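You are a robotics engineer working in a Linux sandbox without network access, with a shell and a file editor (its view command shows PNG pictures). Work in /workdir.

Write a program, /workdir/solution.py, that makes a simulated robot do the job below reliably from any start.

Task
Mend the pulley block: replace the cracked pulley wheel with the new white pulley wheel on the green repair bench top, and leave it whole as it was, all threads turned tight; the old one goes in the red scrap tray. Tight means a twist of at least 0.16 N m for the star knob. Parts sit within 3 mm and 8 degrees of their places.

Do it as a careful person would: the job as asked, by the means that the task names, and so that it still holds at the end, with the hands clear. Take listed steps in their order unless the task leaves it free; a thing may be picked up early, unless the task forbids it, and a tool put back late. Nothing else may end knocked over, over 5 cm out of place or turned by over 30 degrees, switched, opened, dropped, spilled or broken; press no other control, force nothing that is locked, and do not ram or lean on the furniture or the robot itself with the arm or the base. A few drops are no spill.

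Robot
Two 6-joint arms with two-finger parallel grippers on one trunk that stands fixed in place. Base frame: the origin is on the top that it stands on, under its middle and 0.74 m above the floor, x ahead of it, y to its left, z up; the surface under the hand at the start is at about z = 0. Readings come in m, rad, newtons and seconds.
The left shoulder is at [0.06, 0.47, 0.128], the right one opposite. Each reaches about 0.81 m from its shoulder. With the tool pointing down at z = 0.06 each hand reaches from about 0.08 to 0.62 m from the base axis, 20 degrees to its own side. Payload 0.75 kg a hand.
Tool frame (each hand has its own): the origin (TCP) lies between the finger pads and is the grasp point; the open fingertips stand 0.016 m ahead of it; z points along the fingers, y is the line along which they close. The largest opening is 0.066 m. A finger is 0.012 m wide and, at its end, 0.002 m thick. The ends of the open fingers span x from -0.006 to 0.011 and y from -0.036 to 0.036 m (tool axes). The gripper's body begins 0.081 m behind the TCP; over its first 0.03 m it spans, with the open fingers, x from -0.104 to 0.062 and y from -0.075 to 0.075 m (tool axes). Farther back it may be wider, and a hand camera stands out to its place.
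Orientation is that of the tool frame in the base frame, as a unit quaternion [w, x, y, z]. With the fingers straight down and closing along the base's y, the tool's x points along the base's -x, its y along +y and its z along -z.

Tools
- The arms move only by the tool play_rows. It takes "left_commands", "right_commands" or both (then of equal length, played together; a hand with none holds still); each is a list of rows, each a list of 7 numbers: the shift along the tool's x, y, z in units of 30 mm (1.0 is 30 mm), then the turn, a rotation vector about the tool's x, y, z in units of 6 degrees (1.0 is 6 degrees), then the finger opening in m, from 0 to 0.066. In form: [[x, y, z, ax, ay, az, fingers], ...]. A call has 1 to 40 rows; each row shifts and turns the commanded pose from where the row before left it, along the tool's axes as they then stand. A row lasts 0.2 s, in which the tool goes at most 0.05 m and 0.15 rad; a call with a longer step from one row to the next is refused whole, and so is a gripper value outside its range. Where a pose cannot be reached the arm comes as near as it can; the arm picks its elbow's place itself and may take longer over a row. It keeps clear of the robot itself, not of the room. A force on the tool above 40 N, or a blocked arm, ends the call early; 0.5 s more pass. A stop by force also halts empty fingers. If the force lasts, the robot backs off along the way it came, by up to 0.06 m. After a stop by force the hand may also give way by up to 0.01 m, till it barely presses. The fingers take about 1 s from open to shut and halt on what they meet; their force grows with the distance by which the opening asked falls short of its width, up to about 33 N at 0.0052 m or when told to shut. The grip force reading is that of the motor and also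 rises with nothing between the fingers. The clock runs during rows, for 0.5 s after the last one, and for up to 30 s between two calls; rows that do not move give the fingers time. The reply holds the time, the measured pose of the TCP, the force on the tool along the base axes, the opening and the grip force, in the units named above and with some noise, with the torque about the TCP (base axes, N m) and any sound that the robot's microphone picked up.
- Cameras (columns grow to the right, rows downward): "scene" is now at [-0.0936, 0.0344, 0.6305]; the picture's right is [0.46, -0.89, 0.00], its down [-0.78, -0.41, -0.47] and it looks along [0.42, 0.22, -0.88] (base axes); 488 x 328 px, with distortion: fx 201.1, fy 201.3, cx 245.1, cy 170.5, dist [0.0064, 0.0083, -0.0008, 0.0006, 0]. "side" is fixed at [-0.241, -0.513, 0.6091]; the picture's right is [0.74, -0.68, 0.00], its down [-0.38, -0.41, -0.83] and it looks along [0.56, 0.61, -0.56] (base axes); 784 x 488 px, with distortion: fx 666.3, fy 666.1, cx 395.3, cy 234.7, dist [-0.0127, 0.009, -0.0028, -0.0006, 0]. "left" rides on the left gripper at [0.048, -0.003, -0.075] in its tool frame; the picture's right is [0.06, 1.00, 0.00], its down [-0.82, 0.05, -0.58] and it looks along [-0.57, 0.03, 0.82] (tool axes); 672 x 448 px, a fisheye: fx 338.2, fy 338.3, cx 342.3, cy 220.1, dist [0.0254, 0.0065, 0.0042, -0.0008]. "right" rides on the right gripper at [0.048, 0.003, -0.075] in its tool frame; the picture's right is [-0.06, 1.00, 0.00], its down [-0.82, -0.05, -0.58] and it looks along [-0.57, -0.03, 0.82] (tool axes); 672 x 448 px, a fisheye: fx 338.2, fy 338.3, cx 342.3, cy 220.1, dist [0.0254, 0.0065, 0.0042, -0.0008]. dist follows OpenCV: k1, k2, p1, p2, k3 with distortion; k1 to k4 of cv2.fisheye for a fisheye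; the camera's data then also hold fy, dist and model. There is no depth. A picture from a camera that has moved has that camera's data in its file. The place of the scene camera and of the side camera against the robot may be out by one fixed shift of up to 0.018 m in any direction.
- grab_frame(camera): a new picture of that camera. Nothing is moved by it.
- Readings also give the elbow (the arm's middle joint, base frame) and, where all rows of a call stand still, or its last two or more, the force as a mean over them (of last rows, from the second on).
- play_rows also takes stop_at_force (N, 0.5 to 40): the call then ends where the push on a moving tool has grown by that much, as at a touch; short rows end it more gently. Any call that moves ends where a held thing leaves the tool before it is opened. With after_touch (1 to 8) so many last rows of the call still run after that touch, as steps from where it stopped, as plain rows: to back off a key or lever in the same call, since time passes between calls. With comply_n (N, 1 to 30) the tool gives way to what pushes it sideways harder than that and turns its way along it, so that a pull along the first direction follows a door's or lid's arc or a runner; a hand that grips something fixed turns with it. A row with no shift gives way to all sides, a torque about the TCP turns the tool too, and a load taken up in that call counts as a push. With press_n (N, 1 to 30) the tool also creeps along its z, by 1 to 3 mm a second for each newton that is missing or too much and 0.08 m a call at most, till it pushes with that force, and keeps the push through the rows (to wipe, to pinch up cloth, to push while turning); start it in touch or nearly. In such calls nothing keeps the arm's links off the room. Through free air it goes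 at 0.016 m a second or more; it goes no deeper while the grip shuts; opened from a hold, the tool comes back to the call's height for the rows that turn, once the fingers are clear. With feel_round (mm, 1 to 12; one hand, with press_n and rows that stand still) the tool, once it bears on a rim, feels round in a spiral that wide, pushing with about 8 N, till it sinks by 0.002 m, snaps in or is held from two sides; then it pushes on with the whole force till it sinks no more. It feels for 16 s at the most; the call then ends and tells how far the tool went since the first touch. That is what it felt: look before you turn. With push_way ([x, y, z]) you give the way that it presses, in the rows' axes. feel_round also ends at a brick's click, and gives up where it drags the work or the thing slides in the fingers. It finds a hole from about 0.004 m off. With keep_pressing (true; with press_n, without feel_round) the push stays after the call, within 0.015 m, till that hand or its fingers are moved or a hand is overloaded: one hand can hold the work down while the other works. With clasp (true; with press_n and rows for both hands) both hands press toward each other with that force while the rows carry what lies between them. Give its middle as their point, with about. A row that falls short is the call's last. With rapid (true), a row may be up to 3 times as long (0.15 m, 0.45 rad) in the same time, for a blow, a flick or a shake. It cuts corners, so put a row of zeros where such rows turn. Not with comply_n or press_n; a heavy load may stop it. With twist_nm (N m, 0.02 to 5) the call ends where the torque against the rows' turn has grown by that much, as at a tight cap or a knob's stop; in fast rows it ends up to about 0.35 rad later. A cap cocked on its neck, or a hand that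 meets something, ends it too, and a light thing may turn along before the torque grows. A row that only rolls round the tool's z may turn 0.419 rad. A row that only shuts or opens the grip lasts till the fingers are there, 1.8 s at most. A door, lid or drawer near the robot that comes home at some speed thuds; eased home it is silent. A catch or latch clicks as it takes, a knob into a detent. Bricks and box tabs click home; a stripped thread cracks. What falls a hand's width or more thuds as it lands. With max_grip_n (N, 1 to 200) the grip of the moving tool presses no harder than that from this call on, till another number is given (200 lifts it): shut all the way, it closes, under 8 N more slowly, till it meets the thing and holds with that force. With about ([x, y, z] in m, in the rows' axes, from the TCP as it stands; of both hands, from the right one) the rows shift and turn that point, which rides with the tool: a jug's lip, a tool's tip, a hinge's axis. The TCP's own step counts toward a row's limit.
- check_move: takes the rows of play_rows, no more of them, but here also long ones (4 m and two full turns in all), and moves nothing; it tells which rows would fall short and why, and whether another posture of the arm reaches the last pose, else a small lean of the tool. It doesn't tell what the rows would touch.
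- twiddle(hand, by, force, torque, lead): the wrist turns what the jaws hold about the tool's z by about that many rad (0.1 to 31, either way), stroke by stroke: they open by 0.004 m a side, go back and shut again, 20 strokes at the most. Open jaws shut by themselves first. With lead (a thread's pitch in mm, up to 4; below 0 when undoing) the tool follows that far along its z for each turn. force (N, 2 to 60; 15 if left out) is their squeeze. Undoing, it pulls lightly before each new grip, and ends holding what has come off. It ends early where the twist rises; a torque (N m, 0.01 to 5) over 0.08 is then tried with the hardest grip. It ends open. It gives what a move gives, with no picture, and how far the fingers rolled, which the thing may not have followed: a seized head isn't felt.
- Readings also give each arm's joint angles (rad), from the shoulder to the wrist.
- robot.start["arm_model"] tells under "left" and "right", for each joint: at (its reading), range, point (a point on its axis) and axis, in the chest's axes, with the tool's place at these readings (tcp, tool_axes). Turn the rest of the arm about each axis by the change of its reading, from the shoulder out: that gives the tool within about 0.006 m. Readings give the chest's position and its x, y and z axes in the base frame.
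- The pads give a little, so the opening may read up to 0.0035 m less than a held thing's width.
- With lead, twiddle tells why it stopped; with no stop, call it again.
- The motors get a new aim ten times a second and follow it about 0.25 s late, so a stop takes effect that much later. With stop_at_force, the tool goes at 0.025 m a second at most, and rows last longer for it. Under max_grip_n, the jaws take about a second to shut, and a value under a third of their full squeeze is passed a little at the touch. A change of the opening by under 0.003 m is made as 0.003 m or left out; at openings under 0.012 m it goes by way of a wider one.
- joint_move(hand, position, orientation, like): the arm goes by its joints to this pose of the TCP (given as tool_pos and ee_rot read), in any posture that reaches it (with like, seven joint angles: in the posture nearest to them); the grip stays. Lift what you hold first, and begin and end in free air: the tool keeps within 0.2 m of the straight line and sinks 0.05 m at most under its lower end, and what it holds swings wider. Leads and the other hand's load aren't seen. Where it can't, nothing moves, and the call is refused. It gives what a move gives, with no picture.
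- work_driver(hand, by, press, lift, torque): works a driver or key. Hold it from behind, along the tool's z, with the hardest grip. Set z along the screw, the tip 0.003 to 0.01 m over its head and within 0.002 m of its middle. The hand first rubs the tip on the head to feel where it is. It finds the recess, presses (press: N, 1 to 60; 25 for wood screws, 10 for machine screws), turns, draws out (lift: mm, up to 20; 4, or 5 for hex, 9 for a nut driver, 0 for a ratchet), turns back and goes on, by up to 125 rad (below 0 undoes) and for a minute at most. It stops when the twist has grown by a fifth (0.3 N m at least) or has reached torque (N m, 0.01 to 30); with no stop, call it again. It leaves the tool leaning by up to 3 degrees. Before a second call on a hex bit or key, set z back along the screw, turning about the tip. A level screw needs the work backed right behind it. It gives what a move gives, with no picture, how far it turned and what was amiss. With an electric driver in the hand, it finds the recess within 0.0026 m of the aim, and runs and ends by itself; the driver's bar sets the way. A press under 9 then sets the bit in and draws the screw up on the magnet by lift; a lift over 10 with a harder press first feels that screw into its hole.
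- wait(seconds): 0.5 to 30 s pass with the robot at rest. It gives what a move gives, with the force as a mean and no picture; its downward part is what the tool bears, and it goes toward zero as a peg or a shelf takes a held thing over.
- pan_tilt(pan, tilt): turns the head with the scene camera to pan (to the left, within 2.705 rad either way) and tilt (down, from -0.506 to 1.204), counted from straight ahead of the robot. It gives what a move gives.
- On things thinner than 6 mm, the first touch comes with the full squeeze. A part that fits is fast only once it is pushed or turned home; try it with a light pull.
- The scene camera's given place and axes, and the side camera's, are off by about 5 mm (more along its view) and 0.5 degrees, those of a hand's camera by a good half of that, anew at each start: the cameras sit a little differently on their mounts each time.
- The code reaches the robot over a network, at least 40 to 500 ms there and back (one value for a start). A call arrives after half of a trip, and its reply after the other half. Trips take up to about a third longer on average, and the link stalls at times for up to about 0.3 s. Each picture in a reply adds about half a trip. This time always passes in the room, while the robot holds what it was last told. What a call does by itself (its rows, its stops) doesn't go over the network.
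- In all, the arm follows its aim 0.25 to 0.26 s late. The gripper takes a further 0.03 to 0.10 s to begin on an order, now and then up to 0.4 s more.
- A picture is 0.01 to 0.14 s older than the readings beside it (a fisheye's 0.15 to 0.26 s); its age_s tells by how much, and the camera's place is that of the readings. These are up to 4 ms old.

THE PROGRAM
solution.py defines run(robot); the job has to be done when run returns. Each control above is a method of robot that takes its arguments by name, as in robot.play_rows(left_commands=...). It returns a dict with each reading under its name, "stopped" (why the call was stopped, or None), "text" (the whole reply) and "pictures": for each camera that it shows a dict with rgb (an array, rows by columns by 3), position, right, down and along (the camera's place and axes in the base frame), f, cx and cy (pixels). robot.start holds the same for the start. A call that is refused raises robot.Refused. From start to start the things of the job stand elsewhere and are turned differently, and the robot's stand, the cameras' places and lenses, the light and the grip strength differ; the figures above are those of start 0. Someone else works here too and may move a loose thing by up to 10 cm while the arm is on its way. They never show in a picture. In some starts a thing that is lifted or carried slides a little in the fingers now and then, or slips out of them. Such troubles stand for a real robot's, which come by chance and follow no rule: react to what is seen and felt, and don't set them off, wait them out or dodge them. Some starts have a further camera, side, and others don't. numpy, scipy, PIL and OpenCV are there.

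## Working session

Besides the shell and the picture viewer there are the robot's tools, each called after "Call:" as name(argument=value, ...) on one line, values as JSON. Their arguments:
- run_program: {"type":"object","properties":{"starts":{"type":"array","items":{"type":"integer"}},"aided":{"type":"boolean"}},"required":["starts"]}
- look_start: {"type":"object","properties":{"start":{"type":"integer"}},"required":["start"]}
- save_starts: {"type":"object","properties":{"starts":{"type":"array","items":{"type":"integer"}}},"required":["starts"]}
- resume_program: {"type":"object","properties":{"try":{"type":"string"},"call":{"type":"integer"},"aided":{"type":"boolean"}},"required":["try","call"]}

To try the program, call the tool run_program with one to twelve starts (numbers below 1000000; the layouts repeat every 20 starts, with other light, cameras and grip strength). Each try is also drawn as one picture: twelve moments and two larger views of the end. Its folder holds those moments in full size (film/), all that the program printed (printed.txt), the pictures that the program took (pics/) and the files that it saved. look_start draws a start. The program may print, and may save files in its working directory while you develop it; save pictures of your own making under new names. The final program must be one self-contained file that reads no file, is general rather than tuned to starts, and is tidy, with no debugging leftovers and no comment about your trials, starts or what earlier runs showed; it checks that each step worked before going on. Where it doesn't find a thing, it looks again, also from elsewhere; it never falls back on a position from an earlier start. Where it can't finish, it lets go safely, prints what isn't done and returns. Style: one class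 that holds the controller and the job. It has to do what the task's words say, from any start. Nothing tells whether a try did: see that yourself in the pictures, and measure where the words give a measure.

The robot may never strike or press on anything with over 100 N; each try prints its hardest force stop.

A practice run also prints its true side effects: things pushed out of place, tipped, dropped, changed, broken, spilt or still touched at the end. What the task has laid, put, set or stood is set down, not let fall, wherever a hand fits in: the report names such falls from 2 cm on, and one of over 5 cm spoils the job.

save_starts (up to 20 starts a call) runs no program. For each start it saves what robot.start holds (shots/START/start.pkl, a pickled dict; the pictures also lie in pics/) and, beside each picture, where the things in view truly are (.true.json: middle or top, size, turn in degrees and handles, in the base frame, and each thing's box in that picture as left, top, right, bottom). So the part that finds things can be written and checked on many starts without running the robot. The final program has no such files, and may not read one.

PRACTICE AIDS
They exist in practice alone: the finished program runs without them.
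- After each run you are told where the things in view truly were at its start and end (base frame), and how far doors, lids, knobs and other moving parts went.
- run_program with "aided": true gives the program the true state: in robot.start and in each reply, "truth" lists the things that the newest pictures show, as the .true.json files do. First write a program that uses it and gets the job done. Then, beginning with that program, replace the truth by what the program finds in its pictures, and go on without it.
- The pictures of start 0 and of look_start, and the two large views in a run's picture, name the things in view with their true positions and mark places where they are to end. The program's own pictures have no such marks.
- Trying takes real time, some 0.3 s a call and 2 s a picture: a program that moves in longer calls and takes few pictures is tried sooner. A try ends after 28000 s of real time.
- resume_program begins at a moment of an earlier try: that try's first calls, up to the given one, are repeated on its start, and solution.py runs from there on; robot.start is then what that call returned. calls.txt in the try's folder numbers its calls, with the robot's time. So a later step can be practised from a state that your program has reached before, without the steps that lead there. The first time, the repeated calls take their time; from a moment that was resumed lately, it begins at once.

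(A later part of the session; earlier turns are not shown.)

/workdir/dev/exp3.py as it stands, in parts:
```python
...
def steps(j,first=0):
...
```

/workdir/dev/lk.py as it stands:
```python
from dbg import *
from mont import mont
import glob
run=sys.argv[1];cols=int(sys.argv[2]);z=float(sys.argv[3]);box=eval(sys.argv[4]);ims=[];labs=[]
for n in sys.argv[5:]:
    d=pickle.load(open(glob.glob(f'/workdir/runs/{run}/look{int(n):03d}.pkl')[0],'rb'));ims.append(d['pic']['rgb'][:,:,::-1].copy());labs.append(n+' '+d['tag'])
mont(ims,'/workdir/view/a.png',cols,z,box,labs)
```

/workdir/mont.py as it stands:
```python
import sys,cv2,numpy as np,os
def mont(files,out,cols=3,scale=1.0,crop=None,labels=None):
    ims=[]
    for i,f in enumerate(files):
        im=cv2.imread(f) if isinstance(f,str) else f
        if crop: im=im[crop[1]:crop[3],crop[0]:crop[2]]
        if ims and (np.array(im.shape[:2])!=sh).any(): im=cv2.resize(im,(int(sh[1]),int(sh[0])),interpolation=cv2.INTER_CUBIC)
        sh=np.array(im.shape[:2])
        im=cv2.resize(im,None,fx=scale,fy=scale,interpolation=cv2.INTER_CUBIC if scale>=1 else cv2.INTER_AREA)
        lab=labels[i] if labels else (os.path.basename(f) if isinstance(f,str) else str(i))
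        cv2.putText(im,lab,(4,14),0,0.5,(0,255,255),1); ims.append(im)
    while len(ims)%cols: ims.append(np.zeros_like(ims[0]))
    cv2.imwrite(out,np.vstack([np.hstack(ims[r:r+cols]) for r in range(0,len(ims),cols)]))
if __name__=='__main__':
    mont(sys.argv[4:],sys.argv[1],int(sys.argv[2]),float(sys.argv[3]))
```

Call:
run_program(starts=[0], aided=true)

```text
start 0: the program ran to its end; ended at 784 s after 445 calls; force stops 0; side effects: none; picture: runs/009_start0/film.png
truly, at the start (base frame, m): white pulley wheel middle [0.25, 0.101, 0.037], turned -90.0 degrees; white pulley wheel middle [0.175, 0.279, 0.009], turned 71.0 degrees; cover plate middle [0.25, 0.058, 0.058], turned -90.0 degrees; thick washer middle [0.25, 0.101, 0.066], turned -90.0 degrees; thick washer middle [0.25, 0.015, 0.066], turned -90.0 degrees; star knob middle [0.25, 0.101, 0.084], turned -90.0 degrees; star knob middle [0.25, 0.015, 0.084], turned -90.0 degrees; cracked pulley wheel middle [0.25, 0.015, 0.037], turned -90.0 degrees; red scrap tray top [0.174, -0.145, 0.004], turned -79.0 degrees; axle plate middle [0.25, 0.058, 0.047], turned -90.0 degrees; pulley leaflet middle [0.513, -0.055, 0.133], turned -86.0 degrees; red scrap tray middle [0.174, -0.145, 0.016], turned -79.0 degrees; tap body middle [0.318, -0.312, 0.032], turned -90.0 degrees; valve stem middle [0.23, -0.287, 0.041], turned -90.0 degrees; valve stem middle [0.23, -0.332, 0.041], turned -90.0 degrees; black gasket middle [0.23, -0.374, 0.039], turned -90.0 degrees
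truly, at the end (base frame, m): white pulley wheel middle [0.25, 0.101, 0.037], turned -90.0 degrees; white pulley wheel middle [0.25, 0.015, 0.037], turned 45.0 degrees; cover plate middle [0.25, 0.059, 0.058], turned -90.0 degrees; thick washer middle [0.251, 0.101, 0.066], turned -132.0 degrees; thick washer middle [0.25, 0.015, 0.066], turned -137.0 degrees; star knob middle [0.25, 0.101, 0.084], turned -53.0 degrees; star knob middle [0.25, 0.015, 0.084], turned 97.0 degrees; cracked pulley wheel middle [0.175, -0.143, 0.013], turned -105.0 degrees; red scrap tray top [0.174, -0.144, 0.004], turned -79.0 degrees; black gasket middle [0.23, -0.374, 0.039], turned -90.0 degrees; black gasket middle [0.23, -0.416, 0.039], turned -90.0 degrees; tap body middle [0.318, -0.392, 0.032], turned -90.0 degrees; valve stem middle [0.23, -0.332, 0.041], turned -90.0 degrees; tap body middle [0.318, -0.312, 0.032], turned -90.0 degrees; valve stem middle [0.23, -0.287, 0.041], turned -90.0 degrees; red scrap tray middle [0.174, -0.144, 0.016], turned -79.0 degrees
 0.   19.01] tcp [ 10.54 179.32  19.01] w 0.0256 F [-2.7, 3.6, 0.2] q6 0.1
   held 292 ('washer', -1) true-model [ 0.32 -0.99  0.88] tilt 0
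   299 threaded 4.6 tcp [  0.3  -49.13  96.4 ] w 0.0256 F [-0.1, -1.7, 2.8] q6 -0.37
   301 set down 0.3 tcp [  0.28 -49.23  81.37] w 0.0256 F [-0.6, -0.9, 2.5] q6 -0.37
CHECKPOINT 305 10 on ('washer', -1) clock 522.9 wall 965
   locate 307 ('washer', 1) true-model [0. 0. 0.] tilt 0
   314 before grip tcp [ 81.19 192.49  18.67] w 0.0416 F [4.6, -3.2, -2.7] q6 -0.08
   held 316 ('washer', 1) true-model [-0.1  -0.1  -0.01] tilt 0
   316 gripped [ 3.25  0.   18.79] tcp [ 80.46 192.89  18.8 ] w 0.0256 F [3.7, -2.6, -1.0] q6 -0.08
   held 324 ('washer', 1) true-model [-0.53  0.61  0.59] tilt 0
   331 threaded 7.5 tcp [-0.15 39.5  93.33] w 0.0256 F [0.9, -1.7, 3.1] q6 -0.45
   333 set down -0.4 tcp [ 0.26 39.63 80.38] w 0.0256 F [-0.1, -2.3, 8.8] q6 -0.45
CHECKPOINT 337 11 on ('washer', 1) clock 561.1 wall 1029
   locate 339 ('knob', -1) true-model [0.  0.  0.5] tilt 0
   345 before grip tcp [-112.61  112.58   23.62] w 0.0506 F [1.2, -4.0, -3.9] q6 0.02
   held 347 ('knob', -1) true-model [-0.4  -0.36  0.5 ] tilt 0
   347 gripped [ 0.24  0.   24.42] tcp [-111.59  113.24   24.43] w 0.0346 F [0.4, -1.8, -0.4] q6 0.02
   held 354 ('knob', -1) true-model [ 0.27 -1.73  0.86] tilt 0
   361 threaded 2.7 tcp [ -0.14 -42.36 103.68] w 0.0346 F [0.0, -1.3, 13.3] q6 2.77
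twist 0.11 2.5619071005957763
twist 0.07 2.498003605106389
twist 0.08 2.302320130714506
twist 0.05 2.1029155180999495
twist 0.25 1.9199101805718986
twist 0.24 1.8640519965715825
twist 0.31 1.8118632943264865
CHECKPOINT 389 12 on ('knob', -1) clock 666.7 wall 1273
   locate 391 ('knob', 1) true-model [0.  0.  0.5] tilt 0
   394 before grip tcp [161.91 196.72  23.94] w 0.0499 F [1.5, -0.4, 2.2] q6 1.31
   held 396 ('knob', 1) true-model [-0.46 -0.6   0.5 ] tilt 0
   396 gripped [-1.1   0.   21.64] tcp [160.75 196.83  21.65] w 0.0346 F [1.3, 0.0, 4.1] q6 1.31
   held 404 ('knob', 1) true-model [ 0.12 -0.93 -0.36] tilt 1
   411 threaded 1.8 tcp [  0.52  40.74 101.81] w 0.0346 F [-0.6, 2.3, 14.6] q6 2.69
twist 0.07 2.490855668271123
twist 0.05 2.2899845430520807
twist 0.04 2.0889755533956
twist 0.05 1.8900140316963192
twist 0.04 1.690843385653963
twist 0.16 1.5061034327646754
twist 0.17 1.4430684711180248
twist 0.2 1.388955219765509
twist 0.25 1.3328966714887296
twist 0.27 1.2808871689282746
twist 0.36 1.223173580277915
CHECKPOINT 444 13 on ('knob', 1) clock 779.8 wall 1540
```

```bash
cd /workdir; cat runs/009_start0/printed.txt | cut -c1-170 | head -150
```

```text
  block 5 right True [-10.62   7.16   2.45  28.87  25.64 -79.62] 312 329
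  block 7 right True [ 1.68  2.39  0.58  2.78  2.9  -0.74] 261 264
  block 9 right True [-0.76 -1.25 -0.18  0.17 -2.21  1.27] 327 329
  block 11 right True [-0.04 -0.12 -0.02 -1.05 -0.77 -0.99] 301 328
  block 13 right True [-0.04  0.04 -0.16  0.02  0.53 -0.23] 170 174
  block 16 left True [   4.63    2.42    1.14  -39.18    7.03 -102.6 ] 261 317
  block 18 left True [ 1.89 -1.68  1.39  5.15  0.49 -1.55] 254 257
  block 20 left True [-0.27  0.29  0.2   1.41 -0.93 -0.56] 289 328
  block 22 left True [ 0.15  0.02 -0.18  0.62  0.88 -0.31] 314 347
  block 24 left True [-0.18  0.08 -0.58  0.57  0.11 -0.04] 120 130
CHECKPOINT 24 prepared clock 51.1 wall 77
{'tray': array([ -49.81, -205.12]), 'new wheel': array([-84.98, 214.11])} 2644 11081
   49 before grip tcp [ -0.3  -42.3  110.51] w 0.0349 F [0.0, 0.9, 0.2] q6 2.76
   held 51 ('knob', -1) true-model [0.4 0.1 0.5] tilt 1
   51 gripped [ 0.64  0.   30.66] tcp [ -0.54 -42.2  110.65] w 0.0347 F [0.1, -0.2, -0.1] q6 2.77
   held 53 ('knob', -1) true-model [ 0.17  0.39 -0.21] tilt 1
   held 55 ('knob', -1) true-model [-0.44 -1.2  -0.52] tilt 2
   57 set down 1.1 tcp [-113.48  113.63   31.72] w 0.0346 F [-0.9, 3.2, 16.2] q6 -1.01
   locate 61 ('knob', -1) true-model [-0.13 -0.98  0.5 ] tilt 0
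CHECKPOINT 61 0 off ('knob', -1) clock 147.2 wall 273
   84 before grip tcp [  0.61  42.88 102.68] w 0.0349 F [-1.9, 1.2, -0.6] q6 2.69
   held 86 ('knob', 1) true-model [ 0.47 -0.1  -0.5 ] tilt 1
   86 gripped [-0.16  0.   22.69] tcp [  0.64  42.87 102.69] w 0.0349 F [-0.7, 1.9, -0.2] q6 2.69
   held 88 ('knob', 1) true-model [-0.13  0.35 -0.18] tilt 1
   held 90 ('knob', 1) true-model [-0.72 -0.38 -0.79] tilt 1
   92 set down 0.4 tcp [162.38 197.22  23.13] w 0.0349 F [0.0, 1.7, 8.2] q6 -1.79
   locate 96 ('knob', 1) true-model [-0.18  0.07  0.5 ] tilt 0
CHECKPOINT 96 1 off ('knob', 1) clock 243.6 wall 481
   104 before grip tcp [ -0.01 -47.17  79.67] w 0.0421 F [3.5, -9.1, -0.4] q6 -0.37
   held 106 ('washer', -1) true-model [ 0.1  0.1 -0. ] tilt 0
   106 gripped [ 4.28  0.   17.73] tcp [ -0.1  -47.34  79.74] w 0.025 F [3.5, -7.7, -0.2] q6 -0.37
   held 108 ('washer', -1) true-model [ 0.06 -0.04  0.49] tilt 0
   held 110 ('washer', -1) true-model [ 0.22 -0.86 -0.17] tilt 0
   112 set down 0.3 tcp [  6.81 180.78  18.08] w 0.025 F [-0.3, 0.1, 11.2] q6 -0.68
   locate 116 ('washer', -1) true-model [ 0.16 -0.99  0.  ] tilt 0
CHECKPOINT 116 2 off ('washer', -1) clock 271.9 wall 518
   122 before grip tcp [ 0.19 39.42 79.5 ] w 0.0419 F [-0.6, 2.4, -0.1] q6 -0.45
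   held 124 ('washer', 1) true-model [-0.3 -0.1 -0. ] tilt 0
   124 gripped [ 3.96  0.   17.48] tcp [ 0.27 39.11 79.47] w 0.025 F [-1.6, 2.2, 0.8] q6 -0.45
   held 126 ('washer', 1) true-model [-0.61 -0.45  0.58] tilt 0
   held 128 ('washer', 1) true-model [-0.21 -0.92 -0.58] tilt 0
   130 set down 0.4 tcp [ 79.42 192.47  17.9 ] w 0.025 F [0.4, -1.5, 9.3] q6 -0.86
   locate 134 ('washer', 1) true-model [-0.44 -0.34  0.  ] tilt 0
CHECKPOINT 134 3 off ('washer', 1) clock 295.0 wall 552
   141 before grip tcp [ 0.11 -3.44 70.11] w 0.0481 F [-3.0, 5.7, -1.2] q6 -0.41
   held 143 cover true-model [-0.39 -0.    0.  ] tilt 0
   143 gripped [ 3.42  0.   15.69] tcp [ 0.49 -3.48 69.67] w 0.0315 F [-2.4, 5.8, 0.9] q6 -0.41
   held 145 cover true-model [ 0.27 -0.23  0.54] tilt 1
   held 147 cover true-model [-0.2  -0.38  0.27] tilt 1
   149 set down 1.5 tcp [-146.97   39.28   17.18] w 0.0315 F [-0.8, 3.4, 15.6] q6 0.7
   locate 153 cover true-model [-0.71 -0.74  0.  ] tilt 0
CHECKPOINT 153 4 off cover clock 320.9 wall 588
   159 before grip tcp [ -0.46 -47.09  64.68] w 0.0355 F [0.6, -1.5, 2.5] q6 -0.37
   held 161 ('spacer', -1) true-model [-0.49  0.1   0.  ] tilt 0
   161 gripped [ 4.23  0.   18.08] tcp [ -0.55 -47.33  64.08] w 0.0191 F [-0.5, 2.3, 3.6] q6 -0.37
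   held 163 ('spacer', -1) true-model [0.22 0.09 0.56] tilt 0
   held 165 ('spacer', -1) true-model [-0.27 -0.15 -0.4 ] tilt 0
   167 set down 0.4 tcp [-170.44  155.68   18.46] w 0.0191 F [-0.9, -0.2, 13.6] q6 0.74
   locate 171 ('spacer', -1) true-model [-0.63 -0.56  0.  ] tilt 0
CHECKPOINT 171 5 off ('spacer', -1) clock 345.8 wall 627
   182 before grip tcp [ -1.03 -36.88  47.74] w 0.0661 F [2.9, 8.2, -1.2] q6 -0.36
   held 184 ('wheel', -1) true-model [-0.22  0.1   0.  ] tilt 0
   184 gripped [ 6.11  0.   20.07] tcp [ -0.86 -37.2   48.13] w 0.0569 F [1.2, 0.6, 0.0] q6 -0.36
   held 186 ('wheel', -1) true-model [-0.58 -0.21  0.98] tilt 1
   locate 188 tray true-model [-26.19   2.12   0.  ] tilt 0
   locate 190 tray true-model [0. 0. 0.] tilt 0
   193 set down -0.2 tcp [ -74.08 -195.27   23.86] w 0.0569 F [-0.7, 0.1, 7.4] q6 -0.06
CHECKPOINT 197 6 scrap clock 384.6 wall 690
   locate 200 new wheel true-model [9.98 6.89 0.  ] tilt 0
   locate 202 new wheel true-model [0. 0. 0.] tilt 0
   206 before grip tcp [-73.38 216.9   18.62] w 0.0661 F [2.5, -3.7, -2.0] q6 -0.06
   held 208 new wheel true-model [-0.06 -0.03 -0.  ] tilt 0
   208 gripped [ 3.76  0.   18.44] tcp [-73.4  217.76  18.47] w 0.0569 F [2.5, -5.2, 1.0] q6 -0.06
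   held 212 new wheel true-model [-0.09  0.4   0.21] tilt 0
   219 threaded 4.9 tcp [ -0.16 -47.69  95.57] w 0.0569 F [1.1, -3.8, 1.6] q6 -0.37
   221 set down -0.4 tcp [ -0.05 -47.51  46.09] w 0.0569 F [0.5, -2.2, 5.1] q6 -0.37
CHECKPOINT 225 7 new clock 424.5 wall 761
   locate 227 ('spacer', -1) true-model [0. 0. 0.] tilt 0
   232 before grip tcp [-173.96  153.55   18.58] w 0.036 F [0.3, -3.3, -2.8] q6 -0.04
   held 234 ('spacer', -1) true-model [ 0.05  0.   -0.  ] tilt 0
   234 gripped [ 4.32  0.   18.7 ] tcp [-174.    153.79   18.73] w 0.0194 F [1.6, -4.1, 0.3] q6 -0.04
   held 239 ('spacer', -1) true-model [-0.33  1.54 -0.1 ] tilt 0
   242 threaded 5.4 tcp [ -0.33 -48.34  95.34] w 0.0194 F [2.3, -3.0, 2.6] q6 -0.37
   244 set down -0.3 tcp [ -0.18 -49.41  64.4 ] w 0.0194 F [0.9, -3.6, 8.6] q6 -0.37
CHECKPOINT 248 8 on ('spacer', -1) clock 455.1 wall 830
   locate 250 cover true-model [0. 0. 0.] tilt 0
   256 before grip tcp [-146.7    36.37   19.82] w 0.0484 F [-0.1, 1.0, -3.5] q6 0.69
   held 258 cover true-model [-0.13 -1.12 -0.  ] tilt 0
   258 gripped [ 6.1  0.  20.1] tcp [-146.6    35.94   20.14] w 0.0315 F [0.5, -1.5, -0.2] q6 0.7
   held 264 cover true-model [ 0.34 -0.85  0.65] tilt 0
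   271 threaded 8.4 tcp [-0.51 -5.74 93.69] w 0.0315 F [-1.6, 0.9, 0.7] q6 -0.41
   273 set down -0.4 tcp [-0.64 -5.75 73.7 ] w 0.0315 F [0.6, -0.9, 11.0] q6 -0.4
CHECKPOINT 277 9 on cover clock 489.4 wall 902
   locate 279 ('washer', -1) true-model [0. 0. 0.] tilt 0
   284 before grip tcp [  9.55 180.56  18.86] w 0.0416 F [-3.3, 3.6, 0.7] q6 0.09
   held 286 ('washer', -1) true-model [ 0.54 -0.46  0.  ] tilt 0
   286 gripped [ 5.82  0.   19.01] tcp [ 10.54 179.32  19.01] w 0.0256 F [-2.7, 3.6, 0.2] q6 0.1
   held 292 ('washer', -1) true-model [ 0.32 -0.99  0.88] tilt 0
   299 threaded 4.6 tcp [  0.3  -49.13  96.4 ] w 0.0256 F [-0.1, -1.7, 2.8] q6 -0.37
   301 set down 0.3 tcp [  0.28 -49.23  81.37] w 0.0256 F [-0.6, -0.9, 2.5] q6 -0.37
CHECKPOINT 305 10 on ('washer', -1) clock 522.9 wall 965
   locate 307 ('washer', 1) true-model [0. 0. 0.] tilt 0
   314 before grip tcp [ 81.19 192.49  18.67] w 0.0416 F [4.6, -3.2, -2.7] q6 -0.08
   held 316 ('washer', 1) true-model [-0.1  -0.1  -0.01] tilt 0
   316 gripped [ 3.25  0.   18.79] tcp [ 80.46 192.89  18.8 ] w 0.0256 F [3.7, -2.6, -1.0] q6 -0.08
   held 324 ('washer', 1) true-model [-0.53  0.61  0.59] tilt 0
   331 threaded 7.5 tcp [-0.15 39.5  93.33] w 0.0256 F [0.9, -1.7, 3.1] q6 -0.45
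   333 set down -0.4 tcp [ 0.26 39.63 80.38] w 0.0256 F [-0.1, -2.3, 8.8] q6 -0.45
CHECKPOINT 337 11 on ('washer', 1) clock 561.1 wall 1029
   locate 339 ('knob', -1) true-model [0.  0.  0.5] tilt 0
   345 before grip tcp [-112.61  112.58   23.62] w 0.0506 F [1.2, -4.0, -3.9] q6 0.02
   held 347 ('knob', -1) true-model [-0.4  -0.36  0.5 ] tilt 0
   347 gripped [ 0.24  0.   24.42] tcp [-111.59  113.24   24.43] w 0.0346 F [0.4, -1.8, -0.4] q6 0.02
   held 354 ('knob', -1) true-model [ 0.27 -1.73  0.86] tilt 0
   361 threaded 2.7 tcp [ -0.14 -42.36 103.68] w 0.0346 F [0.0, -1.3, 13.3] q6 2.77
twist 0.11 2.5619071005957763
twist 0.07 2.498003605106389
twist 0.08 2.302320130714506
twist 0.05 2.1029155180999495
twist 0.25 1.9199101805718986
twist 0.24 1.8640519965715825
twist 0.31 1.8118632943264865
CHECKPOINT 389 12 on ('knob', -1) clock 666.7 wall 1273
   locate 391 ('knob', 1) true-model [0.  0.  0.5] tilt 0
   394 before grip tcp [161.91 196.72  23.94] w 0.0499 F [1.5, -0.4, 2.2] q6 1.31
   held 396 ('knob', 1) true-model [-0.46 -0.6   0.5 ] tilt 0
   396 gripped [-1.1   0.   21.64] tcp [160.75 196.83  21.65] w 0.0346 F [1.3, 0.0, 4.1] q6 1.31
   held 404 ('knob', 1) true-model [ 0.12 -0.93 -0.36] tilt 1
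   411 threaded 1.8 tcp [  0.52  40.74 101.81] w 0.0346 F [-0.6, 2.3, 14.6] q6 2.69
twist 0.07 2.490855668271123
twist 0.05 2.2899845430520807
twist 0.04 2.0889755533956
twist 0.05 1.8900140316963192
twist 0.04 1.690843385653963
twist 0.16 1.5061034327646754
twist 0.17 1.4430684711180248
twist 0.2 1.388955219765509
twist 0.25 1.3328966714887296
twist 0.27 1.2808871689282746
twist 0.36 1.223173580277915
CHECKPOINT 444 13 on ('knob', 1) clock 779.8 wall 1540
```

```bash
cd /workdir
cp job.py dev/job_v2.py; cd dev; python3 - <<'E'
import pickle,glob,sys
sys.path.insert(0,'/workdir')
print(' '.join(f[-7:-4]+':'+pickle.load(open(f,'rb'))['tag'] for f in sorted(glob.glob('/workdir/runs/009_start0/look*.pkl'))[10:]))
E
python3 lk.py 009_start0 4 0.9 "(100,0,600,330)" 51 61 143 153 157 161 171 184 188 202 208 211 238 263 291 353
```

```text
031:see_plate:take_off 051:see_held:close_on 053:see_held:take_off 055:see_held:park 061:locate:park 065:see_plate:take_off 086:see_held:close_on 088:see_held:take_off 090:see_held:park 096:locate:park 101:see_plate:take_off 106:see_held:close_on 108:see_held:take_off 110:see_held:park 116:locate:park 120:see_plate:take_off 124:see_held:close_on 126:see_held:take_off 128:see_held:park 134:locate:park 137:see_plate:take_off 143:see_held:close_on 145:see_held:take_off 147:see_held:park 153:locate:park 157:see_plate:take_off 161:see_held:close_on 163:see_held:take_off 165:see_held:park 171:locate:park 178:see_plate:take_off 184:see_held:close_on 186:see_held:take_off 188:locate:scrap 190:locate:scrap 197:see_plate:scrap 200:locate:fetch 202:locate:fetch 208:see_held:close_on 211:see_plate:thread_on 212:see_held:thread_on 225:see_plate:fit 227:locate:fetch 234:see_held:close_on 238:see_plate:thread_on 239:see_held:thread_on 248:see_plate:fit 250:locate:fetch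 258:see_held:close_on 263:see_plate:thread_on 264:see_held:thread_on 277:see_plate:fit 279:locate:fetch 286:see_held:close_on 291:see_plate:thread_on 292:see_held:thread_on 305:see_plate:fit 307:locate:fetch 316:see_held:close_on 323:see_plate:thread_on 324:see_held:thread_on 337:see_plate:fit 339:locate:fetch 347:see_held:close_on 353:see_plate:thread_on 354:see_held:thread_on 389:see_plate:screw_on 391:locate:fetch 396:see_held:close_on 403:see_plate:thread_on 404:see_held:thread_on 444:see_plate:screw_on
```

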